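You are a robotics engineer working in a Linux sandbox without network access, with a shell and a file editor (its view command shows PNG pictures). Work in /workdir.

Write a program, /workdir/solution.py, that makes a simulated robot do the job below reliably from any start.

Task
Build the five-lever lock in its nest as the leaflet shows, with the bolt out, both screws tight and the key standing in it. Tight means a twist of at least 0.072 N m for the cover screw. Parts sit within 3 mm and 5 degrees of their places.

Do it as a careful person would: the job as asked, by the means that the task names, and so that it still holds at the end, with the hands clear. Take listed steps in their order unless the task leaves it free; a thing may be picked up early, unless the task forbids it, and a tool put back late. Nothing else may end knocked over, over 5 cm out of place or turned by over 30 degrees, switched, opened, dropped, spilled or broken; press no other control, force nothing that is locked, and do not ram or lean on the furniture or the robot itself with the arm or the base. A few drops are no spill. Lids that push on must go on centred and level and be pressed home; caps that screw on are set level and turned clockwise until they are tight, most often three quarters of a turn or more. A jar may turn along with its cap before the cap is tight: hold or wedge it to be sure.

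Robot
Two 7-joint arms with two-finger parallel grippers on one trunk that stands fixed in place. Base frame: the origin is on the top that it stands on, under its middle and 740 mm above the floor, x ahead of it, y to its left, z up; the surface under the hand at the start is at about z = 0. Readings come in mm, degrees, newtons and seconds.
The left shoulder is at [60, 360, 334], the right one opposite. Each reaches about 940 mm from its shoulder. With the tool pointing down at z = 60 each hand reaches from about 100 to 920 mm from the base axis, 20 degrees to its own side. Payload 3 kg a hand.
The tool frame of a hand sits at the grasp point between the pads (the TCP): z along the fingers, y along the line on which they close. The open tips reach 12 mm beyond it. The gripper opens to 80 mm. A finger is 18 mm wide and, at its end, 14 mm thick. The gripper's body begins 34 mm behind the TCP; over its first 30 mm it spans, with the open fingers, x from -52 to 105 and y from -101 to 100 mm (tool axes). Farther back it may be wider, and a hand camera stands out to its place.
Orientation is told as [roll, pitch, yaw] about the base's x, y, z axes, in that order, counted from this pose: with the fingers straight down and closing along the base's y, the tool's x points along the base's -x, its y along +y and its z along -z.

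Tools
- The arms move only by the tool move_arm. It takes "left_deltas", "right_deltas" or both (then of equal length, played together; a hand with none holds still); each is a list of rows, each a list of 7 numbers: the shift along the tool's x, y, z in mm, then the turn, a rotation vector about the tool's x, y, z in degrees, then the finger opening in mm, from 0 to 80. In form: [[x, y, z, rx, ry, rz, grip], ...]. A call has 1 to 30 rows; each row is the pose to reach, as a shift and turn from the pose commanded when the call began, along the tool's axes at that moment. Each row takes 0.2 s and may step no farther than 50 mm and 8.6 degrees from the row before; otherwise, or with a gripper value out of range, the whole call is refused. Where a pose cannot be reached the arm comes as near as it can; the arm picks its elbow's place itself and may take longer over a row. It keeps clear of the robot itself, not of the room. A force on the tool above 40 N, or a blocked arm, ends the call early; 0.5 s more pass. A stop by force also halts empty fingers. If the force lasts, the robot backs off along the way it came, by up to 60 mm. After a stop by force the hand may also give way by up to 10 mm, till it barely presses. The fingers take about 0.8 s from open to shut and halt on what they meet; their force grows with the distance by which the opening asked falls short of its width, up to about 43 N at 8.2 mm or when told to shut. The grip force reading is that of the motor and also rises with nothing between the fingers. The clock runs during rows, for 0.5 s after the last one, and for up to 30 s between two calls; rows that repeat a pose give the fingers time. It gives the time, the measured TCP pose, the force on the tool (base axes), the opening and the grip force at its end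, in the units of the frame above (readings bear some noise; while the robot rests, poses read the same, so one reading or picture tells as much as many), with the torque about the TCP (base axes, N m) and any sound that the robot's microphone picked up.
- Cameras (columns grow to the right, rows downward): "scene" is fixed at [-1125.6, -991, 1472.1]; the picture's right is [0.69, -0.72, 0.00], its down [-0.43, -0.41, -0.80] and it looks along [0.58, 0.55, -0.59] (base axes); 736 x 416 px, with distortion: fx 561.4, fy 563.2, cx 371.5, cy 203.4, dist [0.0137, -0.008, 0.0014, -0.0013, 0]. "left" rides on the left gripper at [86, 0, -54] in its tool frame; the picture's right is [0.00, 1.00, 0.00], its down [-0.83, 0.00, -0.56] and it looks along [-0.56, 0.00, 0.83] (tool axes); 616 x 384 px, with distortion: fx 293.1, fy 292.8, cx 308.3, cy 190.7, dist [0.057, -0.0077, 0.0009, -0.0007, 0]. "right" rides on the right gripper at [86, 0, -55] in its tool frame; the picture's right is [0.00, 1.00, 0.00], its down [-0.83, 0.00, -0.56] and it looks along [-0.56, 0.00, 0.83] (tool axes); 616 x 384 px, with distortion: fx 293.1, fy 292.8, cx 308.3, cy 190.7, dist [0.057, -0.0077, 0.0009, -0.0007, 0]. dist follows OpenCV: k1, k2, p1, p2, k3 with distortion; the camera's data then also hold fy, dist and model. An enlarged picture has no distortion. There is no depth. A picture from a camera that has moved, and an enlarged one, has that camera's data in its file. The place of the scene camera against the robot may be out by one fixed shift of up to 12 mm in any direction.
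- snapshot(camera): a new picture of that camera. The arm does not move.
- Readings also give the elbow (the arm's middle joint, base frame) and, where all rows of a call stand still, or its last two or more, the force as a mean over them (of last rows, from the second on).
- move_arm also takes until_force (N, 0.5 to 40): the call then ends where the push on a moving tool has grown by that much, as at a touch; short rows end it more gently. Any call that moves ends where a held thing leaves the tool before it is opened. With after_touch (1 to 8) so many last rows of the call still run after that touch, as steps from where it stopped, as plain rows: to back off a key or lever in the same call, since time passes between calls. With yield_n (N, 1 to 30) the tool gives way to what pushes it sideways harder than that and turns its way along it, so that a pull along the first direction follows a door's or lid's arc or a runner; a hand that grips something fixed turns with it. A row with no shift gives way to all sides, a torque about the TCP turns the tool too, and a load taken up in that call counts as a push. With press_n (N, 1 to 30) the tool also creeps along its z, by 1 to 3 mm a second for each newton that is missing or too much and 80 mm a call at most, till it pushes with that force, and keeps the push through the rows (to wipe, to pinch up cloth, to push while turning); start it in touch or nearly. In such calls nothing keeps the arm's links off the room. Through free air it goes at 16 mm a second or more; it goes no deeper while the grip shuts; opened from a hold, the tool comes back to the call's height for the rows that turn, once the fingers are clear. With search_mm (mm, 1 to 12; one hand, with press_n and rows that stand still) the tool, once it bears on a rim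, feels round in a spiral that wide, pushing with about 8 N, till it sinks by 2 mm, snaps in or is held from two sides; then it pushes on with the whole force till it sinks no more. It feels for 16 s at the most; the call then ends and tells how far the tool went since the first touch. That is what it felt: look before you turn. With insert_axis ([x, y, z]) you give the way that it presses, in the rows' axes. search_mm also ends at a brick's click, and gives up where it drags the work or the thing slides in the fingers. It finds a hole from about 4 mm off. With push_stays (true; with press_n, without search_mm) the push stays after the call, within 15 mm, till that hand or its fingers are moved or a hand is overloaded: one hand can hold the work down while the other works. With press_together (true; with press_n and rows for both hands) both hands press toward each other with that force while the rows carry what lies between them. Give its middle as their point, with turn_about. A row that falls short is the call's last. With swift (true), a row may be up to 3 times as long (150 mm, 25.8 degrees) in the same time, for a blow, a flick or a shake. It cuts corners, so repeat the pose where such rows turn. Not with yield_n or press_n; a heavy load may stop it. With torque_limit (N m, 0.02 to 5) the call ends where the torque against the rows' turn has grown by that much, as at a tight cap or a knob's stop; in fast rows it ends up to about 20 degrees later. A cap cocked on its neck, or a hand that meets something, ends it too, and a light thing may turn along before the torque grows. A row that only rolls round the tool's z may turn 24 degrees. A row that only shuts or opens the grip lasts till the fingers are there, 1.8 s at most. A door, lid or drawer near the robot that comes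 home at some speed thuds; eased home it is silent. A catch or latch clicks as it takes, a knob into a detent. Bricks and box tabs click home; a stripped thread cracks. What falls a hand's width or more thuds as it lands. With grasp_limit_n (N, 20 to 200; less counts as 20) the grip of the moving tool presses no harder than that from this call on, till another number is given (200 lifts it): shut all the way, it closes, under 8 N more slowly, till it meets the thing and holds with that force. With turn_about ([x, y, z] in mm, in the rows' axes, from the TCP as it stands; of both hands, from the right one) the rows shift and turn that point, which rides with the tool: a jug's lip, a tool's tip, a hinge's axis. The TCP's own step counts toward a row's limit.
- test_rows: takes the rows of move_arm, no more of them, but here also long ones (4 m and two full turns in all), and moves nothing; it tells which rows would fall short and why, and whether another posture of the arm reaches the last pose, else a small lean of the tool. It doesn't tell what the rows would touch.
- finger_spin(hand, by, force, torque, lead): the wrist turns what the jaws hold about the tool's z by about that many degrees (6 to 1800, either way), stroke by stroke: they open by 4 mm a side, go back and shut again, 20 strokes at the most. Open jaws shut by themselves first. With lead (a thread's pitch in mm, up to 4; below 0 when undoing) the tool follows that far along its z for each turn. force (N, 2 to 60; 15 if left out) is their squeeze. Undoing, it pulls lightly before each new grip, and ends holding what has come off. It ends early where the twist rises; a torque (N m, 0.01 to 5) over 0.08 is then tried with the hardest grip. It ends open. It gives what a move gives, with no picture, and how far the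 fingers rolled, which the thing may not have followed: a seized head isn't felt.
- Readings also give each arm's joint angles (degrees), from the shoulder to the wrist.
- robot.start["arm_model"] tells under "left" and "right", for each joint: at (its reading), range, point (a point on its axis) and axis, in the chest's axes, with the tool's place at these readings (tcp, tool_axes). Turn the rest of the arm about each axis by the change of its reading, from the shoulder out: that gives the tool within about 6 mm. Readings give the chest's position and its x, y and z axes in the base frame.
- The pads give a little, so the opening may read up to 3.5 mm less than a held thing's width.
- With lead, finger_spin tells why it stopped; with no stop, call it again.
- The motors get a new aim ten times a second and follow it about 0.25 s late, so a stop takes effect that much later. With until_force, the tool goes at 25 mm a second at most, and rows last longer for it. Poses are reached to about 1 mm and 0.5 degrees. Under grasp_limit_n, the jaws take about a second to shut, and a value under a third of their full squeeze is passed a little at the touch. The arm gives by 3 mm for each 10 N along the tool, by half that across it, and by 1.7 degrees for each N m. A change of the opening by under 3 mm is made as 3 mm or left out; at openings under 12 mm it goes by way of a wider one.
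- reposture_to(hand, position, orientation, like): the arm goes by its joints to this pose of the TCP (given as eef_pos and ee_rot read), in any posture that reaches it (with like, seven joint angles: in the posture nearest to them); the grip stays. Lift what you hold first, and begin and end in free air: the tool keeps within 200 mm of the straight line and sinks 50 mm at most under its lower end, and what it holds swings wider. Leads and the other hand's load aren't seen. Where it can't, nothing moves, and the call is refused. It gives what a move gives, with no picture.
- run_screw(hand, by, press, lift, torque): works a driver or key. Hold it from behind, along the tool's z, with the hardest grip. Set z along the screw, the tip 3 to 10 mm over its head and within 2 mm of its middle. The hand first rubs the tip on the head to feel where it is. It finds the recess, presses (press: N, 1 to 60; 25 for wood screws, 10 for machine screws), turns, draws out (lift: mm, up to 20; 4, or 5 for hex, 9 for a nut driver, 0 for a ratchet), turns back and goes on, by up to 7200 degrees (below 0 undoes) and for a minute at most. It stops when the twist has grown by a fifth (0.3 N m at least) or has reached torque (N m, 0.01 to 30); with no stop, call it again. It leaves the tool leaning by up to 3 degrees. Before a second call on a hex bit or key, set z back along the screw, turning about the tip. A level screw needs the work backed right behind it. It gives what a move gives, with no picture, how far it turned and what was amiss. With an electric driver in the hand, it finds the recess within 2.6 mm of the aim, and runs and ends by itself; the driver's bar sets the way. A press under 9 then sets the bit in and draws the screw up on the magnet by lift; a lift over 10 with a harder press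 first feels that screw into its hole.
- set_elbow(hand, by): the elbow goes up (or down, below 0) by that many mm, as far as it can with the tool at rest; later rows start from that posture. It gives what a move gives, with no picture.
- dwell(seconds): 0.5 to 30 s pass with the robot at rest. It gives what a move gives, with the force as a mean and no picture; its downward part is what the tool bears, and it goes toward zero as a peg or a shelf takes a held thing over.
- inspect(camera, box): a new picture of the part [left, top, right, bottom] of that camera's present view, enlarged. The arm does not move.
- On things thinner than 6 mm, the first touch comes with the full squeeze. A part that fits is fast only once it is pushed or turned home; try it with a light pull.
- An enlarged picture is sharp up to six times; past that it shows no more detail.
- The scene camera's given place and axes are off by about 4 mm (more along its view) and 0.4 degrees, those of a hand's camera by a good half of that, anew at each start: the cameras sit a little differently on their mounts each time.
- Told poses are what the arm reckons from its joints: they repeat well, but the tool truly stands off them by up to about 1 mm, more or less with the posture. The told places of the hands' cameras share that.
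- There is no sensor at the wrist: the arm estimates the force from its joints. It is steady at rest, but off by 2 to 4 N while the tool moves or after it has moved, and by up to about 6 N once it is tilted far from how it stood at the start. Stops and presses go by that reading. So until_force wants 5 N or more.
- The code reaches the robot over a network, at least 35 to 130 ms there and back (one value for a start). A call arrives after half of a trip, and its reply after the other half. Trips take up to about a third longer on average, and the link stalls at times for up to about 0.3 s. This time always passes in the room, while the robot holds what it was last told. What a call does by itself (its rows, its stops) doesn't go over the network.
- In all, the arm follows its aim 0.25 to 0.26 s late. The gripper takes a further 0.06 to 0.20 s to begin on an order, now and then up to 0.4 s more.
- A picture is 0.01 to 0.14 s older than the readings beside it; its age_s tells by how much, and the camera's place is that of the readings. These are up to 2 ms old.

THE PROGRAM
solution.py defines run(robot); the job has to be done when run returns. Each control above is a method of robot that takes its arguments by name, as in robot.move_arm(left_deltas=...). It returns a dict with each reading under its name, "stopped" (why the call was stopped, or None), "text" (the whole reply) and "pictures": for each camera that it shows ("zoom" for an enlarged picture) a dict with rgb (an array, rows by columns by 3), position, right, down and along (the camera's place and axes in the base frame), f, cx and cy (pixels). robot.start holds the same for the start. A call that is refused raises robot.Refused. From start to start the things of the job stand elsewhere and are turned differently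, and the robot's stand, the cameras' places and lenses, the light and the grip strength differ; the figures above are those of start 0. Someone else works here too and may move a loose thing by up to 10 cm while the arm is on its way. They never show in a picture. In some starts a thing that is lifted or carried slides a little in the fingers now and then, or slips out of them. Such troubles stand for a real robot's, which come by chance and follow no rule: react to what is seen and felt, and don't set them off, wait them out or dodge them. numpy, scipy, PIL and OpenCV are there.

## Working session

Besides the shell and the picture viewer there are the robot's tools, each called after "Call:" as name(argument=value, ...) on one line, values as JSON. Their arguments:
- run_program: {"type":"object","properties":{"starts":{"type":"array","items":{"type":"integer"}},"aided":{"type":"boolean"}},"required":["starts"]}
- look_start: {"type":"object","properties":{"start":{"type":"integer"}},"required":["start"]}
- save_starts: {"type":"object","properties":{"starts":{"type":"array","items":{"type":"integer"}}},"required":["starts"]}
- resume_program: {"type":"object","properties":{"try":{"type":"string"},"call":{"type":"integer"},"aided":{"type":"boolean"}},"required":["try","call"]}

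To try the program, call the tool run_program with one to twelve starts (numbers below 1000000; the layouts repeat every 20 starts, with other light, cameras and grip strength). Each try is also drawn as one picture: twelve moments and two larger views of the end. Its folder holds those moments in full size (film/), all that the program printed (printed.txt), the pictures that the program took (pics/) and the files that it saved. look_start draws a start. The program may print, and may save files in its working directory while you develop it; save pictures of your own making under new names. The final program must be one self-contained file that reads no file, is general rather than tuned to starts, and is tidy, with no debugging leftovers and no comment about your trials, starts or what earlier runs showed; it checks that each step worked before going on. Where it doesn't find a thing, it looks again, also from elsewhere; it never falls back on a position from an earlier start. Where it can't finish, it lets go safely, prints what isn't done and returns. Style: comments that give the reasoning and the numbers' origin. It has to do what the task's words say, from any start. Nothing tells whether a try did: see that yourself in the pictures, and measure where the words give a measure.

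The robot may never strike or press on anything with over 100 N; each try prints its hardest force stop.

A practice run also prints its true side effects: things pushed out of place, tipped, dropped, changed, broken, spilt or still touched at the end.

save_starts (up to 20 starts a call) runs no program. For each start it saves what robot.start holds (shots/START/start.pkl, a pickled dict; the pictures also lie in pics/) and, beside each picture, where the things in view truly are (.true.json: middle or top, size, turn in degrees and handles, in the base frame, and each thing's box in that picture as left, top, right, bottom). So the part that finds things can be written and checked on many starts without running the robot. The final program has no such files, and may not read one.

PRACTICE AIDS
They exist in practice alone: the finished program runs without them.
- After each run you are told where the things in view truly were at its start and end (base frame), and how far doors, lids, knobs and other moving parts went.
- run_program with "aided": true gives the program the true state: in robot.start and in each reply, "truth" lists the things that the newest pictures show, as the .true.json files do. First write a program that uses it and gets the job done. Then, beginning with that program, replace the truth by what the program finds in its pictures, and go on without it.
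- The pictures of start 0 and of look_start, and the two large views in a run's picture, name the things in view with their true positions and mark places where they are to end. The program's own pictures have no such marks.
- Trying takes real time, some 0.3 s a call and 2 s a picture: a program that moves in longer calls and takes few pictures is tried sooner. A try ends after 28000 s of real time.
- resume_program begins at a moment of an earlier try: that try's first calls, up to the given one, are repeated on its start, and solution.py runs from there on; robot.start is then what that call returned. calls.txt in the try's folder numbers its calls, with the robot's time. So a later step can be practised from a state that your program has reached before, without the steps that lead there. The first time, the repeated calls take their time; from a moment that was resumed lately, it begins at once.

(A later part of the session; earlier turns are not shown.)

```bash
cd /workdir; cat src/10_geom.py src/20_shapes.py
```

```text
import collections
import contextlib
import copy
import dataclasses
import functools
import heapq
import itertools
import math

import cv2
import numpy as np
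from scipy.ndimage import gaussian_filter1d
from scipy.spatial.transform import Rotation


# ----------------------------------------------------------------------------------------------
# Poses: 4 x 4 matrices in mm; angles in degrees
# ----------------------------------------------------------------------------------------------

def frame(place=(0, 0, 0), axes=None):
    T = np.eye(4)
    T[:3, 3] = place
    if axes is not None:
        T[:3, :3] = axes
    return T


def shift(x=0.0, y=0.0, z=0.0):
    return frame((x, y, z))


def turn(rx=0.0, ry=0.0, rz=0.0):
    return frame(axes=Rotation.from_rotvec([rx, ry, rz], degrees=True).as_matrix())


def inv(T):
    return frame(-T[:3, :3].T @ T[:3, 3], T[:3, :3].T)


def apply(T, points):
    return np.asarray(points, float) @ T[:3, :3].T + T[:3, 3]


def to_six(T):
    return np.r_[T[:3, 3], Rotation.from_matrix(T[:3, :3]).as_rotvec(degrees=True)]


def from_six(v):
    return shift(*v[:3]) @ turn(*v[3:])


def apart(A, B):
    """Distance (mm) and angle (degrees) between two poses."""
    v = to_six(inv(A) @ B)
    return np.linalg.norm(v[:3]), np.linalg.norm(v[3:])


def between(A, B, share):
    return A @ from_six(share * to_six(inv(A) @ B))


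def raised(T, dz):
    return shift(z=dz) @ T


def heading(T):
    return math.degrees(math.atan2(T[1, 0], T[0, 0]))


def lean(T):
    """Angle between a frame's z and the vertical."""
    return math.degrees(math.acos(np.clip(T[2, 2], -1, 1)))


def steps(A, B, pace, swing=8.0):
    """Poses on the straight way from A to B, at most pace mm and swing degrees apart."""
    distance, angle = apart(A, B)
    n = max(1, math.ceil(distance / pace), math.ceil(angle / swing))
    return [between(A, B, (i + 1) / n) for i in range(n)]


X, Y, Z = np.eye(3)
DOWN = turn(ry=180)  # the tool with its fingers straight down, closing along y


def tool_pose(place, roll=0.0, pitch=0.0, yaw=0.0):
    return frame(place) @ turn(rz=yaw) @ turn(ry=pitch) @ turn(rx=roll) @ DOWN


# ----------------------------------------------------------------------------------------------
# Edge models.  All sizes were measured in enlarged hand-camera pictures, to about 0.1 mm.
# ----------------------------------------------------------------------------------------------

def arc(cx, cy, r, start=0, end=360, n=24):
    a = np.radians(np.linspace(start, end, n + 1))
    if end - start == 360:
        a = a[:-1]
    return list(zip(cx + r * np.cos(a), cy + r * np.sin(a)))


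def box(x0, x1, y0, y1, r=0.0, n=1):
    if not r:
        return [(x1, y1), (x0, y1), (x0, y0), (x1, y0)]
    return (arc(x1 - r, y1 - r, r, 0, 90, n) + arc(x0 + r, y1 - r, r, 90, 180, n)
            + arc(x0 + r, y0 + r, r, 180, 270, n) + arc(x1 - r, y0 + r, r, 270, 360, n))


def keyhole(cx, cy, r, half, length):
    """A circle with a slot toward -y; the outline starts and ends at the slot's far end."""
    a = math.degrees(math.asin(half / r))
    return [(cx + half, cy - length)] + arc(cx, cy, r, a - 90, 270 - a, 14) + [(cx - half, cy - length)]


class Solid:
    """An outline with holes, drawn out from z0 to z1 of its own frame."""

    def __init__(self, outline, holes, z0, z1, pose):
        self.back = inv(pose)
        self.corners = apply(pose, [(x, y, z) for x, y in outline for z in (z0, z1)])
        self.plain = z1 <= 3 and np.ptp(outline, axis=0).prod() > 1600  # a thin, bare plate: small things show on it
        self.lo = np.r_[np.min(outline, 0) - 1, z0]
        self.hi = np.r_[np.max(outline, 0) + 1, z1]
        self.cells = min(10, 1200 / (self.hi - self.lo)[:2].max())  # map cells per mm
        mask = np.zeros(self.cell(self.hi)[::-1] + 2, np.uint8)
        for points, value in [(outline, 1)] + [(hole, 0) for hole in holes]:
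            cv2.fillPoly(mask, [self.cell(np.array(points))], value)
        inside, outside = (cv2.distanceTransform(m, cv2.DIST_L2, 3) for m in (mask, 1 - mask))
        self.depth = (inside - mask - outside) / self.cells  # mm inside the outline

    def cell(self, P):
        return np.round((P[..., :2] - self.lo[:2]) * self.cells).astype(np.int32)

    def distance(self, points):
        """How far each point is from this; below 0 inside."""
        P = apply(self.back, points)
        nearest = np.clip(P, self.lo, self.hi)
        depth = self.depth[tuple(self.cell(nearest).T[::-1])]
        inside = np.minimum(depth, np.minimum(P[:, 2] - self.lo[2], self.hi[2] - P[:, 2]))
        return np.where(inside > 0, -inside, np.sqrt(((P - nearest) ** 2).sum(1) + np.minimum(depth, 0) ** 2))

    def hides(self, points, eye, inset):
        """Whether the sight line from each point to the eye runs deeper than inset through this."""
        P = apply(self.back, points)
        ray = apply(self.back, eye) - P
        length = np.linalg.norm(ray, axis=1)
        ray /= length[:, None]
        ray[np.abs(ray) < 1e-6] = 1e-6
        ta, tb = (self.lo + [0, 0, inset] - P) / ray, (self.hi - [0, 0, inset] - P) / ray
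        t0 = np.maximum(np.minimum(ta, tb).max(1), 0.3)
        t1 = np.minimum(np.maximum(ta, tb).min(1), length)
        hidden = t1 > t0
        if hidden.any():
            t = t0[hidden, None] + (t1 - t0)[hidden, None] * np.linspace(0, 1, 40)
            cell = self.cell(P[hidden, None, :2] + t[..., None] * ray[hidden, None, :2])
            hidden[hidden] = (self.depth[cell[..., 1], cell[..., 0]] > inset).any(1)
        return hidden


class Shape:
    """Points along the edges of a thing, about step mm apart, and the solids that it is made of."""

    def __init__(self, step):
        self.step = step
        self.points, self.along = np.zeros((0, 3)), np.zeros((0, 3))
        self.faces = np.zeros((0, 2, 3))  # set on round surfaces, which show an edge only in outline
        self.solids, self.fixings = [], []
        self.pose = np.eye(4)  # frame in which the next pieces are given

    def line(self, a, b, faces=((0, 0, 0), (0, 0, 0))):
        a, b = apply(self.pose, [a, b])
        length = np.linalg.norm(b - a)
        if length > 0.05:
            n = max(1, round(length / self.step))
            self.points = np.r_[self.points, a + (np.arange(n)[:, None] + 0.5) / n * (b - a)]
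            self.along = np.r_[self.along, [(b - a) / length] * n]
            self.faces = np.r_[self.faces, [np.array(faces) @ self.pose[:3, :3].T] * n]

    def loop(self, outline, z, closed=True):
        for a, b in zip(outline, outline[1:] + outline[:1] * closed):
            self.line((*a, z), (*b, z))

    def solid(self, outline, z0, z1, holes=()):
        self.solids.append(Solid(outline, holes, z0, z1, self.pose))

    def fix(self, places, z):
        """The heads of the screws that hold it to the bench."""
        for x, y in places:
            self.solid(arc(x, y, 4.5), z, z + 3)
            self.fixings.append((x, y, z))

    def prism(self, outline, z0, z1, holes=(), foot=True):
        self.solid(outline, z0, z1, holes)
        for points in (outline, *holes):
            self.loop(points, z1)
            if foot:
                self.loop(points, z0)
            side = np.roll(points, -1, 0) - np.array(points)
            normals = np.c_[side[:, 1], -side[:, 0], 0 * side[:, 0]] / np.linalg.norm(side, axis=1)[:, None]
            for p, before, after in zip(points, np.roll(normals, 1, 0), normals):
                smooth = before @ after > 0.6
                self.line((*p, z0), (*p, z1), (before * smooth, after * smooth))

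    def lathe(self, profile, rings, n=24):
        """A turned body from (radius, z) pairs; rings lists the pairs that show as circles."""
        for (r0, z0), (r1, z1) in zip(profile, profile[1:]):
            self.solid(arc(0, 0, min(r0, r1)), z0, z1)
            for a in np.arange(n) * 2 * np.pi / n:
                faces = [((z1 - z0) * np.cos(b), (z1 - z0) * np.sin(b), r0 - r1) for b in (a - np.pi / n, a + np.pi / n)]
                self.line((r0 * np.cos(a), r0 * np.sin(a), z0), (r1 * np.cos(a), r1 * np.sin(a), z1), faces)
        for i in rings:
            self.loop(arc(0, 0, profile[i][0], n=n), profile[i][1])

    def ball(self):
        """Middle and radius of a ball round the whole."""
        points = np.concatenate([self.points] + [solid.corners for solid in self.solids])
        middle = (points.min(0) + points.max(0)) / 2
        return middle, np.linalg.norm(points - middle, axis=1).max()

    def distance(self, points):
        return np.min([solid.distance(points) for solid in self.solids], 0)

    def hides(self, points, eye, inset):
        hidden = np.zeros(len(points), bool)
        for solid in self.solids:
            hidden |= solid.hides(points, eye, inset)
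        return hidden

    def showing(self, eye, most=10000):
        """Indices of edge points that an eye at this place sees, thinned out to about so many."""
        sight = eye - self.points
        sight /= np.linalg.norm(sight, axis=1)[:, None]
        in_outline = np.einsum('nij,nj->ni', self.faces, sight).prod(1) <= 0
        end_on = np.abs((self.along * sight).sum(1)) > 0.97
        k = np.flatnonzero(in_outline & ~end_on)
        k = k[::1 + len(k) // most]
        return k[~self.hides(self.points[k], eye, 0.15)]


# The case's frame: origin on the bench under its middle, x from the bolt's opening toward the
# pivot, y away from the keyhole.
FLOOR, RIM, BOSS_TOP = 11.0, 32.4, 30.0
PIVOT = (34.0, 12.0)
KEYHOLE = (1.0, -19.0)
BOSSES = ((47.0, 31.0), (-47.0, -31.0))
ROOM_CORNER = shift(-600, 450) @ turn(rz=90)  # the nest is screwed to a bench that stands in a corner


def case_shape():
    s = Shape(1.5)
    outer = box(-58, 58, -42, 42, 3, 3)
    inner = [(-58, 25.6), (-55, 25.6), (-55, 39), (55, 39), (55, -39), (-55, -39), (-55, -1.6), (-58, -1.6)]
    s.solid(outer, 0, FLOOR)
    s.prism(outer[:8] + inner + outer[8:], FLOOR, RIM, foot=False)
    s.loop(inner, FLOOR, closed=False)
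    for x, y in BOSSES:
        s.prism(arc(x, y, 5), FLOOR, BOSS_TOP - 0.5, [arc(x, y, 2.35)], foot=False)
    s.prism(arc(*PIVOT, 3.5), FLOOR, 26.5, foot=False)
    s.prism(arc(*PIVOT, 1.65), 26.5, 29.75, foot=False)
    s.prism(keyhole(*KEYHOLE, 10.65, 7.95, 11) + keyhole(*KEYHOLE, 8.05, 5.1, 11)[::-1], FLOOR, 13.9, foot=False)
    return s


def corners(x, y):
    return list(itertools.product((-x, x), (-y, y)))


def nest_shape():
    """In the case's frame."""
    s = Shape(3.0)
    s.prism(box(-80, 80, -62.2, 62.2), 0, 8, foot=False)
    for sx, sy in corners(1, 1):
        corner = ((45, 42.3), (58.3, 42.3), (58.3, 30), (64.3, 30), (64.3, 48.3), (45, 48.3))
        s.solid([(sx * x, sy * y) for x, y in corner], 8, 16)
    s.fix(corners(73, 55), 8)
    return s


def rack_shape():
    s = Shape(3.0)
    s.prism(box(-155, 155, -42, 42), 0, 4, foot=False)
    for y in (-10.2, 19.9):
        s.prism(box(-140, 140, y - 3, y + 3), 4, 12, foot=False)
    s.fix(corners(148, 35), 4)
    return s


def block_shape():
    s = Shape(1.5)
    s.prism(box(-57, 57, -18.5, 18.5), 0, 3.5, foot=False)
    s.prism(box(-42, 42, -18.5, 18.5), 3.5, 27, foot=False)
    for x in (-4, -30):
        s.loop(arc(x, 2, 2.5, n=8), 27)
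    s.fix(corners(50.5, 11.7), 3.5)
    return s


def leaflet_shape():
    """An A3 sheet that leans back toward +x on a folded foot."""
    s = Shape(6.0)
    sheet = [(-96, -210, 0), (-96, 210, 0), (47, 210, 265), (47, -210, 265)]
    for a, b in zip(sheet, sheet[1:] + sheet[:1]):
        s.line(a, b)
    s.pose = turn(rx=90)
    s.solid([(-96, 0), (47, 265), (96, 0)], -210, 210)
    return s


def carton_shape():
    s = Shape(4.0)
    s.prism(box(-80, 80, -60, 60), 0, 90)
    return s


def post_shape(*stages):
    """A stack of cylinders, each given as (radius, top)."""
    s = Shape(30.0)
    for radius, top in stages:
        s.prism(arc(0, 0, radius), 0, top, foot=False)
    return s


def bolt_head_shape():
    s = Shape(1.0)
    s.prism(box(-57, -21.7, -13, 13, 0.8), 0, 18)
    return s


def bolt_shape():
    s = bolt_head_shape()
    s.prism(box(-21.7, 56.9, -11, 11), 0, 2.9, [arc(49.3, 0, 4.1, -90, 90, 4) + arc(36.4, 0, 4.1, 90, 270, 4)])
    s.prism(box(2.2, 6.2, -2, 2), 2.9, 15.2)  # the stump
    s.loop(box(3.2, 5.2, -1, 1), 17.9)
    return s


def lever_shape(belly, gate):
    """Origin in the pivot hole.  The five differ in the belly's depth and the gate's place."""
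    s = Shape(0.9)
    outline = ([(-54, 12), (-54, -12), (-40, -12), (-35.8, -12 - belly), (-27.8, -12 - belly), (-20.3, -12)]
               + arc(0, 0, 8, -72, 72, 6) + [(-20.1, 12)])
    window = [(-48.6, 5.9), (-48.6, -5.9), (-41.3, -5.9), (-41.3, gate - 2.25), (-35.6, gate - 2.25), (-35.6, -5.9),
              (-28.4, -5.9), (-28.4, 5.9), (-35.6, 5.9), (-35.6, gate + 2.25), (-41.3, gate + 2.25), (-41.3, 5.9)]
    s.prism(outline, 0, 2, [window, arc(0, 0, 4.15, n=8)], foot=False)
    s.loop(arc(*DOT, 7), 2)
    for side in (-1, 1):  # the spring
        s.loop([(x + 0.38 * side, y + 0.5 * side) for x, y in ((1.1, 7.6), (-8.2, 16.1), (-22.6, 25.1))], 1.7, False)
    return s


def curtain_shape():
    s = Shape(0.6)
    s.prism(keyhole(0, 0, 7.5, 4.6, 11.4) + keyhole(0, 0, 3.4, 2.1, 11.4)[::-1], 0, 18.5)
    return s


def cover_shape(s):
    """Add the cover to the shape s."""
    x, y = KEYHOLE
    s.prism(box(-54.55, 54.55, -38.6, 38.6, 1.5), 0, 2.4, [arc(*b, 3.0, n=8) for b in BOSSES])
    s.prism(arc(x, y, 8.4, 0, 180, 8) + arc(x, y - 8.1, 8.4, 180, 360, 8), 2.4, 14.3, [keyhole(x, y, 3.42, 2.05, 11.7)])
    s.prism(box(-40.2, 4.0, 11.95, 24.1), 2.3, 2.4, foot=False)  # the label
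    return s


def shut_case_shape():
    s = case_shape()
    s.pose = shift(z=BOSS_TOP)
    return cover_shape(s)


def screw_shape(shank=True):
    """An M5 x 12 pan head screw; origin under the head, z from the tip toward the head."""
    s = Shape(0.5)
    if shank:
        s.lathe([(1.75, -12), (2.45, -10.8), (2.45, 0)], [0])
    s.lathe([(4.6, 0), (4.6, 3.0), (3.4, 4.2)], [0, 1, 2])
    return s


def key_shape():
    """Origin at the tip, z up the shaft, the bit toward -y as in the keyhole."""
    s = Shape(0.7)
    s.lathe([(1.9, 0), (2.9, 1.5), (2.9, 52.3)], [0, 1])
    s.pose = turn(ry=-90)  # from here on, x runs up the shaft
    cuts = [(3.9 + 2.32 * (i + end), -depth) for i, depth in enumerate((9.7, 7.3, 8.9, 10.5, 8.1)) for end in (0, 1)]
    s.prism([(3.9, -2), *cuts, (15.5, -2)], -1.3, 1.3)
    s.prism(arc(63.1, 0, 13), -2, 2, [arc(65.1, 0, 6.5)])
    return s


def driver_shape():
    """Origin at the tip, z toward the handle's end."""
    s = Shape(1.5)
    s.lathe([(0.8, 0), (2.85, 4.2), (3.0, 15.8), (3.05, 100)], [2])
    s.lathe([(6, 100), (10.6, 103), (12.3, 106), (13.1, 110), (12.1, 121), (12.4, 126.3), (14.2, 136), (15.9, 148),
             (16.2, 189), (15.9, 196), (15.0, 199), (12.8, 202), (7, 205)], [5, 8])
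    return s


@functools.lru_cache(maxsize=None)
def jaws_shape(gap):
    """Both fingers in the tool's frame: the pads' sharp edges, and the whole as a screen."""
    s = Shape(0.5)
    for side in (-1, 1):
        s.pose = shift(y=side * gap / 2)
        for a, b in (((8.96, 9.47, -4.7), (8.87, 9.53, 8.4)), ((8.82, 14.47, -4.8), (8.62, 14.45, 8.3)),
                     ((8.95, 8.8, -5.70), (8.75, 1.0, -5.57)), ((-8.75, 0.9, -5.58), (-8.82, 7.9, -5.74)),
                     ((6.91, 1.0, 10.97), (7.02, 8.9, 11.10))):
            s.line(np.multiply(a, (1, side, 1)), np.multiply(b, (1, side, 1)))
        s.pose = s.pose @ frame(axes=[[0, 0, 1], [1, 0, 0], [0, 1, 0]])
        outline = [(-0.4, 12), (15, 12), (15, -5), (40, -36), (22, -36), (8, -6.2), (-0.4, -6.2)]
        s.solid([(side * y, z) for y, z in outline], -9.5, 9.5)
    return s


DOT = (-16.4, 0.0)
CASE, NEST, RACK, BLOCK = case_shape(), nest_shape(), rack_shape(), block_shape()
LEAFLET, CARTON = leaflet_shape(), carton_shape()
ARM_FOOT, MAST = post_shape((92, 30), (82, 140), (65, 400)), post_shape((46, 40), (22, 300))
BOLT, BOLT_HEAD, CURTAIN = bolt_shape(), bolt_head_shape(), curtain_shape()
COVER, SHUT_CASE = cover_shape(Shape(1.0)), shut_case_shape()
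SCREW, HEAD, KEY, DRIVER = screw_shape(), screw_shape(shank=False), key_shape(), driver_shape()
# In the leaflet's order, steps 3 to 7, lowest first.
LEVERS = {'red': lever_shape(1.15, -2.9), 'green': lever_shape(4.7, 3.05), 'white': lever_shape(2.35, -1.45),
          'blue': lever_shape(0.0, 1.55), 'black': lever_shape(3.55, 0.05)}
```

```bash
cd /workdir; cat src/40_room.py
```

```text
# ----------------------------------------------------------------------------------------------
# The things on the bench, how the parts are held, and how much room there is
# ----------------------------------------------------------------------------------------------

class Thing:
    """cell is the grid (mm) on which it is searched for; rests are the ways it can lie, the usual one first."""

    def __init__(self, name, shape, cell=3.0, rests=(np.eye(4),), pose=None):
        self.name, self.shape, self.cell, self.rests, self.pose = name, shape, cell, rests, pose

    def middle(self):
        return apply(self.pose, self.shape.ball[0])

    def matches(self, view, T):
        return True

    def likeness(self, view, T):
        return view.agreement(self.shape, T)

    def fit(self, views, T, spread, screens):
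        return refine(views, self.shape, T, spread, screens=screens, about=frame(apply(T, self.shape.ball[0])))


@dataclasses.dataclass(eq=False)
class Hold:
    """The pads close along the axis on the point; they reach so far below it, and the part's faces so far above it."""
    point: tuple
    axis: np.ndarray
    width: float
    below: float
    above: float


class Part(Thing):
    """A thing to build in.  place is given in the case's frame; it is lined up entry mm above that."""
    pitches = (20, 10, 30, 0, 40, -10, 46, -20, -30)  # best first: the camera sees more from higher up
    squeeze = 200  # N, the hardest grip
    sink = -0.6  # how far the fingertips may reach below its underside
    let_go = 0.0  # how far above its place it is released
    slack = 6  # how much the jaws open for that
    doubt = 4  # how far it may be seen to have slid along the camera's line of sight
    rolls = ()  # where it is round, it can roll between the pads about these axes of its own
    tip = 22  # from how steep a tilt it still falls flat when it is let go on the bench
    loose = (1.8, 1.6, 3, 4)  # how far off its place it may seem: sideways, in height, tilted and turned

    def __init__(self, name, shape, cell, rests, holds, place, entry):
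        super().__init__(name, shape, cell, rests)
        self.holds, self.place, self.entry = holds, place, entry
        self.flats = rests[:1]  # the ways in which it is put down on the bench
        self.sure = False  # whether its pose is good enough to plan a grasp

    def goals(self, case):
        return [(case @ self.place, 0)]

    def nearest_goal(self, goal, T):
        """Of the goals that are as good as this one, the one nearest to the pose T."""
        return goal

    def resting(self, case):
        """Where it comes to lie once it is let go in its place."""
        return case @ self.place

    def tidied(self, T):
        """Of the poses that look alike, the one that the holds are meant for."""
        return T

    def is_home(self, case):
        """Within the task's 3 mm and 5 degrees; a part that hangs on a rim is 2.4 mm or more too high."""
        return self.within(self.resting(case))

    def within(self, goal):
        off = to_six(inv(goal) @ self.pose)
        return (np.abs([np.hypot(*off[:2]), off[2], np.hypot(*off[3:5]), off[5]]) < self.loose).all()

    def set_downs(self, flat):
        """Poses on the bench from which it falls into this one, each with its tilt.

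        Near the bench the tool can swing through only 80 degrees, too few to right a part that has toppled.
        """
        if self.pose[2, :3] @ flat[2, :3] > 0.7:
            return [(flat, 0)]
        about = frame(self.shape.ball[0])
        tilted = [(flat @ about @ turn(*(a * hold.axis)) @ inv(about), abs(a))
                  for hold in self.holds for a in np.multiply((-0.5, 0.5, -1, 1), self.tip)]
        return [(flat, 0)] + [(raised(T, -apply(T, self.shape.points)[:, 2].min()), a) for T, a in tilted]


class Lever(Part):
    sink = 1.8  # its edges are only 2 mm high
    slack = 4  # the case's wall stands right behind one finger
    tip = 74
    loose = (2.0, 2.8, 3.5, 5)  # one that hangs on a pin is 5.7 mm or more too high
    # Colour of each dot against the brass round it: logarithms of the ratios in red, green and blue.
    DOTS = {'red': (-0.14, -1.01, -0.39), 'green': (-1.28, -0.25, -0.14), 'white': (-0.02, 0.16, 0.82),
            'blue': (-1.27, -0.65, 0.76), 'black': (-1.26, -1.08, -0.37)}

    def __init__(self, colour, level):
        holds = [Hold((-47, 0, 1), Y, 24, 2.8, 1), Hold((-23, 0, 1), X, 62, 2.8, 1)]
        # The pack starts on the bolt's 2.9 mm tail and grows by 2.3 mm a lever; the pivot ends at z = 30.
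        z = FLOOR + 3 + 2.3 * level
        super().__init__(colour + ' lever', LEVERS[colour], 1.3, [np.eye(4), shift(z=2) @ turn(rx=180)], holds,
                         shift(*PIVOT, z) @ turn(rz=1.5), 32 - z)  # turned a little, to make room at the wall
        self.colour = colour
        self.let_go = max(2.5, 18.5 - z)  # on both pins by then, and the fingers' shanks still clear the rim

    def resting(self, case):
        return case @ frame(self.place[:3, 3])

    def matches(self, view, T):
        if lean(T) > 90:
            return True
        dot = [(x, y, 2) for r in (1.5, 3, 4.5) for x, y in arc(*DOT, r, n=12)]
        brass = [(x, y, 2) for x in np.linspace(-52, -26, 12) for y in (-9, 9)]
        dot, brass = (np.median(view.colours(view.project(apply(T, P))[None])[0], 0) + 5 for P in (dot, brass))
        off = np.log(dot / brass) - np.array(list(self.DOTS.values()))
        off -= 0.6 * off.mean(1, keepdims=True)  # brass shines, so its brightness tells less than its hue
        return list(self.DOTS)[np.linalg.norm(off, axis=1).argmin()] == self.colour


class Curtain(Part):
    rolls = (Z,)

    def tidied(self, T):
        return T @ shift(z=18.5) @ turn(ry=180) if lean(T) > 100 else T  # both ends are alike


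class Screw(Part):
    """It is taken by the head with the tool leaning one way, and stands upright once the tool leans the other."""
    pitches = (50, 45, 40, -30, -25, 0)
    squeeze = 20
    let_go = 0.1
    doubt = 0  # it is too small for that
    tip = 50

    def __init__(self, name, boss):
        holds = [Hold((0, 0, 1.5), turn(rz=a)[:3, 1], 9.2, 4, 1.5) for a in (0, 90, 45, 135)]
        holds += [Hold((0, y, -3.7), turn(ry=13)[:3, 2], 16.9, 4, 1.5) for y in (0, -6, 6)]  # end to end, along a wall
        # Lying, it rests on its head's rim and its tip.  Its place here is only the start of the
        # thread: the tip 4 mm into the hole.
        super().__init__(name, SCREW, 0.7, [shift(z=4.5) @ turn(ry=77), shift(z=4.2) @ turn(ry=180)], holds,
                         shift(*boss, RIM + 8), 6.5)
        self.hole = shift(*boss, RIM)

    def likeness(self, view, T):
        return view.agreement(SCREW, T) + 2 * hue_match(view, SCREW, T)[0]

    def fit(self, views, T, spread, screens):
        """By its edges, or by its hue and then only the nearest edges, whichever fits better."""
        fits = [super().fit(views, T, spread, screens)]
        if len(views) == 1:
            about = frame(apply(T, SCREW.ball[0]))
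            turned = [about @ turn(rz=a + b) @ inv(about) @ T for a in (0, -5, 5, -10, 10) for b in (0, 180)]
            T = max((hue_match(views[0], SCREW, U, 3) for U in turned), key=lambda match: match[0])[1]
        fits.append(refine(views, SCREW, T, np.minimum(spread, (0.15, 0.15, 0.3, 3, 3, 1)), (0.5, 0.4, 0.3), screens,
                           frame(apply(T, SCREW.ball[0]))))
        for fit in fits:
            hue = np.mean([hue_match(view, SCREW, fit.pose)[0] for view in views])
            fit.edge, fit.hue = fit.quality, hue  #DEV
            fit.quality, fit.merit = max(fit.quality, (fit.quality + hue) / 2), fit.merit + 4 * hue
        return best(fits)

    def goals(self, case):
        return [(case @ self.place @ turn(rz=a), 0) for a in range(0, 360, 30)]

    def nearest_goal(self, goal, T):
        return goal @ turn(rz=heading(inv(goal) @ T))

    def resting(self, case):
        return raised(case @ self.hole, 5)  # on the first turn of the thread

    def tidied(self, T):
        x, y = -T[2, :2] if 15 < lean(T) < 165 else T[0, :2]
        return T @ turn(rz=math.degrees(math.atan2(y, x)))

    def is_home(self, case):
        x, y, z = (inv(case @ self.hole) @ self.pose)[:3, 3]
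        return np.hypot(x, y) < 1.8 and -1.5 < z < 8 and lean(self.pose) < 10


class Key(Part):
    """It is taken by the bow's rim, so that the camera sees its face and not just its edge."""
    pitches = (0, 10, 20, -10, 30, 40, -20, 46, -30)
    rolls = (X,)
    loose = (2.0, 3.0, 4, 5)  # one that stands on the curtain or the levers is 5 mm or more too high

    def __init__(self):
        super().__init__('key', KEY, 1.2, [np.eye(4), shift(z=3) @ turn(ry=90), shift(z=3) @ turn(ry=-90)],
                         [Hold((0, 0, 63.1), turn(rx=a)[:3, 1], 26, 6, 6) for a in (0, 28, -28)], shift(*KEYHOLE, FLOOR), 36)
        self.flats = self.rests[1:]

    def is_home(self, case):
        """The bit doesn't show once it is in, but it goes in only the right way round."""
        return any(self.within(self.resting(case) @ turn(rz=a)) for a in (0, 180))


def lock_parts():
    """The loose parts in the leaflet's order, steps 2 to 11."""
    bolt = Part('bolt', BOLT, 2.0, [np.eye(4), shift(z=13) @ turn(rx=90), shift(z=13) @ turn(rx=-90)],
                # By the heavy head; the tips stay 6.5 mm up, clear of the tail and of the nest's brackets.
                # Where the head lies too near the robot, the stump will do.
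                [Hold((-39.35, 0, 12), X, 35.3, 5.5, 6), Hold((-53.5, 0, 12), Y, 26, 5.5, 6), Hold((-29, 0, 12), Y, 26, 5.5, 6),
                 Hold((4.2, 0, 10), X, 4, 5.5, 5), Hold((4.2, 0, 10), Y, 4, 5.5, 5)],
                shift(-14.9, 12, FLOOR), 23.5)  # thrown out: the pivot stands in the slot's inner end
    levers = [Lever(colour, level) for level, colour in enumerate(LEVERS)]
    toppled = [shift(z=7.5) @ turn(ry=90) @ turn(rz=a) for a in (-15, 195, 90, -90)]
    holds = [Hold((0, 0, 12.5), X, 15, 6, 6), Hold((0, -1.95, 12.5), Y, 18.9, 6, 6)]
    holds += [Hold((1.3 * side, -2.1, 12.5), turn(rz=15 * side)[:3, 1], 19.7, 6, 6) for side in (-1, 1)]  # level once it has toppled
    holds += [Hold((0, -2, 9.25), Z, 18.5, 6, 6)]
    curtain = Curtain('curtain', CURTAIN, 1.0, [np.eye(4), *toppled], holds, shift(*KEYHOLE, FLOOR), 5)
    cover = Part('cover', COVER, 2.5, [np.eye(4)],  # by the escutcheon
                 [Hold((1, -23, 9), X, 16.8, 5.4, 5.3), Hold((1, -23, 9), Y, 24.9, 5.4, 5.3)], shift(z=BOSS_TOP), 5)
    screws = [Screw('screw %d' % (i + 1), boss) for i, boss in enumerate(BOSSES)]
    return bolt, levers, curtain, cover, screws, Key()


def skin(*ranges, step):
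    """Points on the faces of a box."""
    P = np.stack(np.meshgrid(*(np.linspace(a, b, 1 + math.ceil((b - a) / step)) for a, b in ranges)), -1).reshape(-1, 3)
    return P[((P == P.min(0)) | (P == P.max(0))).any(1)]


def padded(points, room):
    return np.c_[points, np.full(len(points), room)]


PAD = skin((-9, 9), (0, 14.5), (-5.7, 12), step=2.3)  # a fingertip, with y counted from its gripping face


@functools.lru_cache(maxsize=None)
def hand_skin(opening):
    """Points on the hand in the tool's frame, each with the room that it should keep."""
    shank = skin((-9.5, 9.5), (8, 15), (-36, -5.7), step=4)
    shank[:, 1] += (-5.7 - shank[:, 2]) / 30 * (14 + 11 * (shank[:, 1] - 8) / 7)
    finger = np.r_[padded(PAD, 0), padded(shank, 1.5)] + (0, opening / 2, 0, 0)
    camera = skin((24, 109), (-25, 25), (-90, -49), step=8)
    camera[:, 2] = np.minimum(camera[:, 2], np.interp(camera[:, 0], (95, 109), (-49, -68)))
    body = np.r_[skin((-24, 24), (-102, 102), (-100, -34), step=8), skin((-52.5, -30), (-16, 16), (-80, -45), step=8), camera]
    wrist = [(x, y, z) for z in range(-260, -100, 15) for x, y in arc(0, 0, 50 if z > -150 else 62)]
    return np.r_[finger, finger * (1, -1, 1, 1), padded(body, 3), padded(wrist, 8)]


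def moved(T, points):
    """Apply a pose to padded points."""
    return np.c_[apply(T, points[:, :3]), points[:, 3]]


def grasp(part, hold, sign, pitch):
    """The tool's pose for this hold, leaning by pitch about the line on which the jaws close."""
    y = part.pose[:3, :3] @ hold.axis * sign
    x = np.cross(y, Z) / np.linalg.norm(np.cross(y, Z))
    axes = np.c_[x, y, np.cross(x, y)]
    point = apply(part.pose, hold.point)
    below = min(hold.below, ((point - apply(part.pose, part.shape.points)) @ axes[:, 2]).max() + part.sink)
    tool = tool_pose((0, 0, 0), pitch=pitch)
    face = apply(tool, PAD[PAD[:, 1] == 0])
    lowest = face[:, 2].min()
    middle = face[face[:, 2] < lowest + below + hold.above, 0].mean()  # of the pads' share that bears
    return frame(point, axes) @ shift(-middle, 0, -below - lowest) @ tool


class Room:
    def __init__(self, things, corner=None):
        self.things, self.corner = things, corner  # the corner's x and y point into the two walls

    def screens(self, *without):
        return [(thing.shape, thing.pose) for thing in self.things if thing.pose is not None and thing not in without]

    def gap_under(self, part):
        """How far the part seems to float over what lies under its middle."""
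        x, y, top = part.middle()
        column = np.array([(x, y, z) for z in np.arange(0, max(top, 1), 0.3)])
        inside = np.any([shape.distance(apply(inv(T), column)) <= 0 for shape, T in self.screens(part)
                         if np.linalg.norm(apply(T, shape.ball[0]) - column[0]) < shape.ball[1] + top] + [column[:, 2] == 0], 0)
        return apply(part.pose, part.shape.points)[:, 2].min() - column[inside, 2].max()

    def to_walls(self, points):
        return math.inf if self.corner is None else -(apply(inv(self.corner), points[:, :3])[:, :2] + points[:, 3:]).max()

    def clearance(self, points, *without):
        """The least room (mm, up to 30) between padded points and the walls, the bench or anything on it."""
        least = min(30.0, (points[:, 2] - points[:, 3]).min(), self.to_walls(points))
        for shape, T in self.screens(*without):
            middle, radius = shape.ball
            near = points[np.linalg.norm(points[:, :3] - apply(T, middle), axis=1) - points[:, 3] < radius + least]
            if len(near):
                least = min(least, (shape.distance(apply(inv(T), near[:, :3])) - near[:, 3]).min())
        return least
```

```bash
cd /workdir; cat src/50_hand.py
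```

```text
# ----------------------------------------------------------------------------------------------
# One hand: moving, gripping and looking
# ----------------------------------------------------------------------------------------------

class Trouble(Exception):
    """A step did not work."""


class Arm:
    """The chain of joints, from the robot's own model; it foretells how the controller will move them."""

    def __init__(self, start, side, tool):
        model, chest = start['arm_model'][side], frame(start['chest position'], np.transpose(start['chest axes']))
        self.at, self.limits, self.tool = np.array(model['at']), np.array(model['range']), tool
        self.points, self.axes = apply(chest, model['point']), np.array(model['axis']) @ chest[:3, :3].T

    def place(self, joints):
        """The tool's pose, and a point on each joint's axis and its direction."""
        T, points, axes = np.eye(4), [], []
        turns = Rotation.from_rotvec(self.axes * (joints - self.at)[:, None], degrees=True).as_matrix()
        for point, axis, R in zip(self.points, self.axes, turns):
            points.append(apply(T, point))
            axes.append(T[:3, :3] @ axis)
            T = T @ frame(point - R @ point, R)
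        return T @ self.tool, np.array(points), np.array(axes)

    def toward(self, joints, target, third=None):
        """A step of the joints toward the target: the smallest one, or one that also sets joint 3."""
        T, points, axes = self.place(joints)
        J = np.r_[np.cross(axes, T[:3, 3] - points).T / 1000, axes.T]
        miss = np.r_[(target - T)[:3, 3] / 1000, Rotation.from_matrix(target[:3, :3] @ T[:3, :3].T).as_rotvec()]
        if third is not None:
            J, miss = np.r_[J, np.eye(7)[2:3]], np.r_[miss, math.radians(third - joints[2])]
        return joints + np.degrees(J.T @ np.linalg.solve(J @ J.T + 1e-5 * np.eye(len(J)), miss))

    def follow(self, joints, poses):
        """The joints along a way.  The controller always takes the smallest step, so the elbow drifts."""
        track = [joints]
        for A, B in zip(poses, poses[1:]):
            for T in steps(A, B, 30, 6):
                track.append(self.toward(track[-1], T))
        return track

    def swivelled(self, joints, third):
        """The posture with the tool where it is and joint 3 at this angle."""
        target = self.place(joints)[0]
        for angle in [*np.linspace(joints[2], third, 12), third, third]:
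            joints = self.toward(joints, target, angle)
        return joints


class Hand:
    def __init__(self, robot, side):
        self.robot, self.side = robot, side
        self.sign = 1 if side == 'left' else -1
        self.read(robot.start)
        self.arm = Arm(robot.start, side, self.pose)
        self.shoulder = self.arm.points[1]
        self.aim = self.pose  # the commanded pose, which rows count from
        self.opening = 80.0
        self.part = self.held = None  # what it holds, and that part's pose in the tool's frame
        picture = robot.start['pictures'][side]
        self.mount = self.told_mount = inv(self.pose) @ told_camera(picture)
        self.focal, self.centre = picture['f'], np.array([picture['cx'], picture['cy']])
        self.picture_size = np.array(picture['rgb'].shape[1::-1])

    def read(self, reply):
        self.reply = reply
        _clock[0] = reply['time_s']  #DEV
        self.pose = tool_pose(reply[self.side + '_eef_pos'], *reply[self.side + '_ee_rot'])
        self.gap = reply[self.side + '_finger_gap']
        self.joints = np.array(reply[self.side + '_joint angles'])

    def robot_time(self): return _clock[0]  #DEV

    # -- where it can go

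    def polar(self, T):
        """Bearing and distance from the shoulder, height, the wrist's roll (about joint 7), pitch and roll."""
        dx, dy = T[:2, 3] - self.shoulder[:2]
        bearing = math.degrees(math.atan2(dy, dx))
        yaw, pitch, roll = Rotation.from_matrix((T @ DOWN)[:3, :3]).as_euler('ZYX', degrees=True)
        return np.array([bearing, math.hypot(dx, dy), T[2, 3], (self.sign * (yaw - bearing) + 225) % 360 - 225, pitch, roll])

    def from_polar(self, v):
        bearing, distance, z, twist, pitch, roll = v
        x, y = self.shoulder[:2] + distance * turn(rz=bearing)[:2, 0]
        return tool_pose((x, y, z), roll, pitch, bearing + self.sign * twist)

    def wrist(self, T):
        """The wrist's middle: 207 mm behind the TCP, and 88 mm aside toward the shoulder."""
        behind = apply(T, (0, 0, -207))
        aside = (self.shoulder - behind) * (1, 1, 0)
        aside -= T[:3, 2] * (aside @ T[:3, 2])
        return behind + 88 * aside / np.linalg.norm(aside)

    def strain(self, T):
        """0 where the arm is at ease, and growing toward its limits.

        The elbow's range keeps the wrist 205 to 719 mm from the shoulder; joint 7 ends at -209 and 119 degrees.
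        """
        span, twist = np.linalg.norm(self.wrist(T) - self.shoulder), self.polar(T)[3]
        if not (200 < span < 715 and -212 < twist < 122):
            return math.inf
        return max(0, 260 - span, span - 655) / 15 + max(0, abs(twist + 45) - 125) / 12

    def body(self, T, opening, loaded=True):
        """Padded points on the hand, its wrist and its load, with the tool at T."""
        points = [moved(T, hand_skin(round(opening))), padded([self.wrist(T)], 58)]
        if self.part and loaded:
            points.append(padded(apply(T @ self.held, self.part.shape.points[::3]), 0))
        return np.concatenate(points)

    def links(self, joints):
        """Padded points along the forearm; the elbow's housing stands out by 110 mm."""
        _, _, bend, elbow, wrist, _, _ = self.arm.place(joints)[1]
        return np.c_[[bend, *np.linspace(elbow, wrist, 6)], [110, *np.linspace(110, 60, 6)]]

    def arc_way(self, A, B, height, pace, sag=0):
        """Poses from above A to above B, at least so high, round the shoulder and within the wrist's range.

        Halfway they are drawn in toward the shoulder by sag.
        """
        a, b = self.polar(A), self.polar(B)
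        a[2], b[2] = max(a[2], height), max(b[2], height)
        length = math.hypot(math.radians(b[0] - a[0]) * max(a[1], b[1]), *(b - a)[1:3], 3 * sag)
        angle = math.hypot(b[0] - a[0] + self.sign * (b[3] - a[3]), *(b - a)[4:])
        n = max(1, math.ceil(length / pace), math.ceil(angle / (pace / 5)))
        return [self.from_polar(a + (b - a) * t - np.eye(6)[1] * sag * math.sin(math.pi * t)) for t in np.linspace(0, 1, n + 1)]

    def can_follow(self, poses):
        """Ask the controller whether the arm gets through these poses."""
        poses = [poses[round(i)] for i in np.linspace(0, len(poses) - 1, min(30, len(poses)))]
        try:
            text = self.robot.test_rows(**self.rows(poses, [self.opening] * len(poses)))['text']
        except self.robot.Refused as refusal:
            log('   refused', refusal)  #DEV
            return False
        if 'every row is in reach' not in text: log('   test', self.side, text[:230].replace('\n', ' '))  #DEV
        return 'every row is in reach' in text

    # -- moving

    def rows(self, poses, openings):
        rows, spin = [], np.zeros(3)
        for T, opening in zip(poses, openings):
            v = to_six(inv(self.aim) @ T)
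            long_way = v[3:] * (1 - 360 / max(np.linalg.norm(v[3:]), 1))  # a turn may go on past 180 degrees
            spin = min(v[3:], long_way, key=lambda r: np.linalg.norm(r - spin))
            rows.append([float(a) for a in (*v[:3], *spin, opening)])
        return {self.side + '_deltas': rows}

    def play(self, poses, openings=None, **options):
        """Run rows through these poses, 20 a call so that no call turns the tool by 180 degrees.

        Returns whether the last pose was reached.
        """
        openings = np.clip(np.broadcast_to(self.opening if openings is None else openings, len(poses)), 0, 80)
        poses, openings = mishap(self, poses, openings)  #DEV
        for i in range(0, len(poses), 20):
            self.read(self.robot.move_arm(**self.rows(poses[i:i + 20], openings[i:i + 20]), **options))
            self.aim, self.opening = poses[i:i + 20][-1], openings[i:i + 20][-1]
            off, angle = apart(self.aim, self.pose)
            if self.reply['stopped'] or off > 3 or angle > 1.5: show(self, '   !')  #DEV
            if self.reply['stopped'] or off > 2.5 or angle > 1:
                self.aim = self.pose
            if self.part and self.gap < self.grip_width - 2.5:
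                self.part.pose, self.part.sure = self.pose @ self.held, False
                lost, self.part = self.part, None
                raise Trouble('the %s slipped out of the fingers' % lost.name)
            if self.reply['stopped'] or off > 8 or angle > 3:
                return False
        return True

    def move(self, target, pace=40.0, **options):
        return self.play(steps(self.aim, target, pace), **options)

    def go(self, target, pace=40.0):
        if not self.move(target, pace):
            raise Trouble('the %s arm was stopped' % self.side)

    def rise(self, dz, pace=15.0):
        self.go(raised(self.aim, dz), pace)

    def grip(self, opening, **options):
        self.play([self.aim] * 3, opening, **options)

    def settle(self, T, within):
        """Go to T and work off what the joints' friction leaves sideways (about 0.5 mm a move)."""
        self.go(T, 10)
        for _ in range(4):
            miss = T[:3, 3] - self.pose[:3, 3]
            if np.hypot(*miss[:2]) <= within:
                break
            log('      settle', miss)  #DEV
            self.go(shift(*(0.7 * miss)) @ self.aim)

    def lower(self, z, pace=2.0, enough=math.inf):
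        """Go straight down till the TCP is at z or something is touched; return how far it fell short.

        The force reading wavers, so after a touch more than enough mm short it goes on while it gains ground.
        """
        while True:
            before = self.pose[2, 3]
            end = raised(self.aim, z - before)
            near = raised(end, np.clip(before - z, 0, 3))  # a fingertip meets the bench hard unless it creeps
            self.play(steps(self.aim, near, pace) + steps(near, end, 1), until_force=6)
            if self.pose[2, 3] - z < enough or self.pose[2, 3] > before - 0.7:
                break
        return self.pose[2, 3] - z

    def feel_in(self):
        """Press down lightly and feel round till what is held sinks in."""
        down = [float(v) for v in -self.aim[2, :3]]
        self.play([self.aim] * 3, press_n=8, search_mm=3, insert_axis=down)
        show(self, '   felt')  #DEV
        self.aim = self.pose

    def reposture(self, joints):
        """Change the arm's posture with the tool where it is.  Near the other arm that is refused, and nothing moves."""
        yaw, pitch, roll = Rotation.from_matrix((self.aim @ DOWN)[:3, :3]).as_euler('ZYX', degrees=True).tolist()
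        with contextlib.suppress(self.robot.Refused):
            self.read(self.robot.reposture_to(hand=self.side, position=self.aim[:3, 3].tolist(),
                                              orientation=[roll, pitch, yaw], like=joints.tolist()))
        if self.reply['stopped'] or apart(self.aim, self.pose)[0] > 2.5:
            self.aim = self.pose

    # -- looking

    def sees(self, T, points, opening):
        """The share of these points that the camera would see with the tool at T."""
        P = apply(inv(T), points)
        Q = apply(inv(self.mount), P)
        inside = (np.abs(self.focal * Q[:, :2] / Q[:, 2:]) < self.picture_size / 2 - 15).all(1)
        return (inside & ~jaws_shape(round(opening)).hides(P, self.mount[:3, 3], -0.9)).mean()

    def picture(self, lo, hi):
        """An enlarged picture that holds this window of the camera's view."""
        lo, hi = np.clip(lo, 0, self.picture_size), np.clip(hi, 0, self.picture_size)
        size = self.picture_size * np.clip(((hi - lo) / self.picture_size).max(), 1 / 6, 1)
        lo = np.clip((lo + hi - size) / 2, 0, self.picture_size - size)
        picture = self.robot.inspect(camera=self.side, box=[int(v) for v in (*lo, *(lo + size))])['pictures']['zoom']
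        tool = told_camera(picture) @ inv(self.told_mount)
        return View(picture, tool @ self.mount, self, tool)

    def look(self, points, margin=5.0):
        """An enlarged picture that holds these points with so many mm round them."""
        Q = apply(inv(self.pose @ self.mount), points)
        depth = np.maximum(Q[:, 2:], 20)
        pixels, pad = self.centre + self.focal * Q[:, :2] / depth, self.focal * margin / depth
        return self.picture((pixels - pad).min(0), (pixels + pad).max(0))

    def panorama(self):
        """The whole view at twice the sharpness, put together from its quarters."""
        size = self.picture_size
        whole = {'rgb': np.zeros((*2 * size[::-1], 3), np.uint8), 'f': 2 * self.focal, 'cx': size[0], 'cy': size[1]}
        for corner in itertools.product((0, 0.48), repeat=2):
            tile = self.picture(size * corner, size * np.add(corner, 0.52))
            k = whole['f'] / tile.focal
            cv2.warpAffine(tile.rgb, np.c_[k * np.eye(2), size - k * tile.centre], tuple(2 * size), whole['rgb'],
                           cv2.INTER_LINEAR, cv2.BORDER_TRANSPARENT)
        return View(whole, tile.eye, self, tile.tool)

    def calibrate(self):
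        """Find where the camera truly sits (some 5 mm and 0.3 degrees off at most) from its view of the open pads."""
        views = [self.look([apply(self.pose, (2, side * 46, 3))], 23) for side in (-1, 1)]
        pads = copy.copy(jaws_shape(self.gap))
        pads.solids = []
        for view in views:
            view.eye, view.screens = self.told_mount, []

        def fitted(views, T):
            return refine(views, pads, T, (3, 3, 3, 0.25, 0.25, 0.25), (2.5, 1.5, 1.0, 0.6, 0.4, 0.3, 0.2),
                          about=frame(self.told_mount[:3, 3]))

        # One pad first: with the distance wrong, a fit to both would cling to one of them.
        guesses = [shift(*(depth * self.told_mount[:3, 2])) for depth in (0, -4, 4)]
        fit = best(fitted(views, fitted([view], T).pose)
                   for view in views for _, T in scan(view, pads, guesses, 9, 0.3, 2, plane=self.told_mount))
        log('calibrate', self.side, to_six(fit.pose), 'q %.2f' % fit.quality)  #DEV
        if fit.quality > 0.8:
            self.mount = inv(fit.pose) @ self.told_mount
        return fit.quality > 0.8
```

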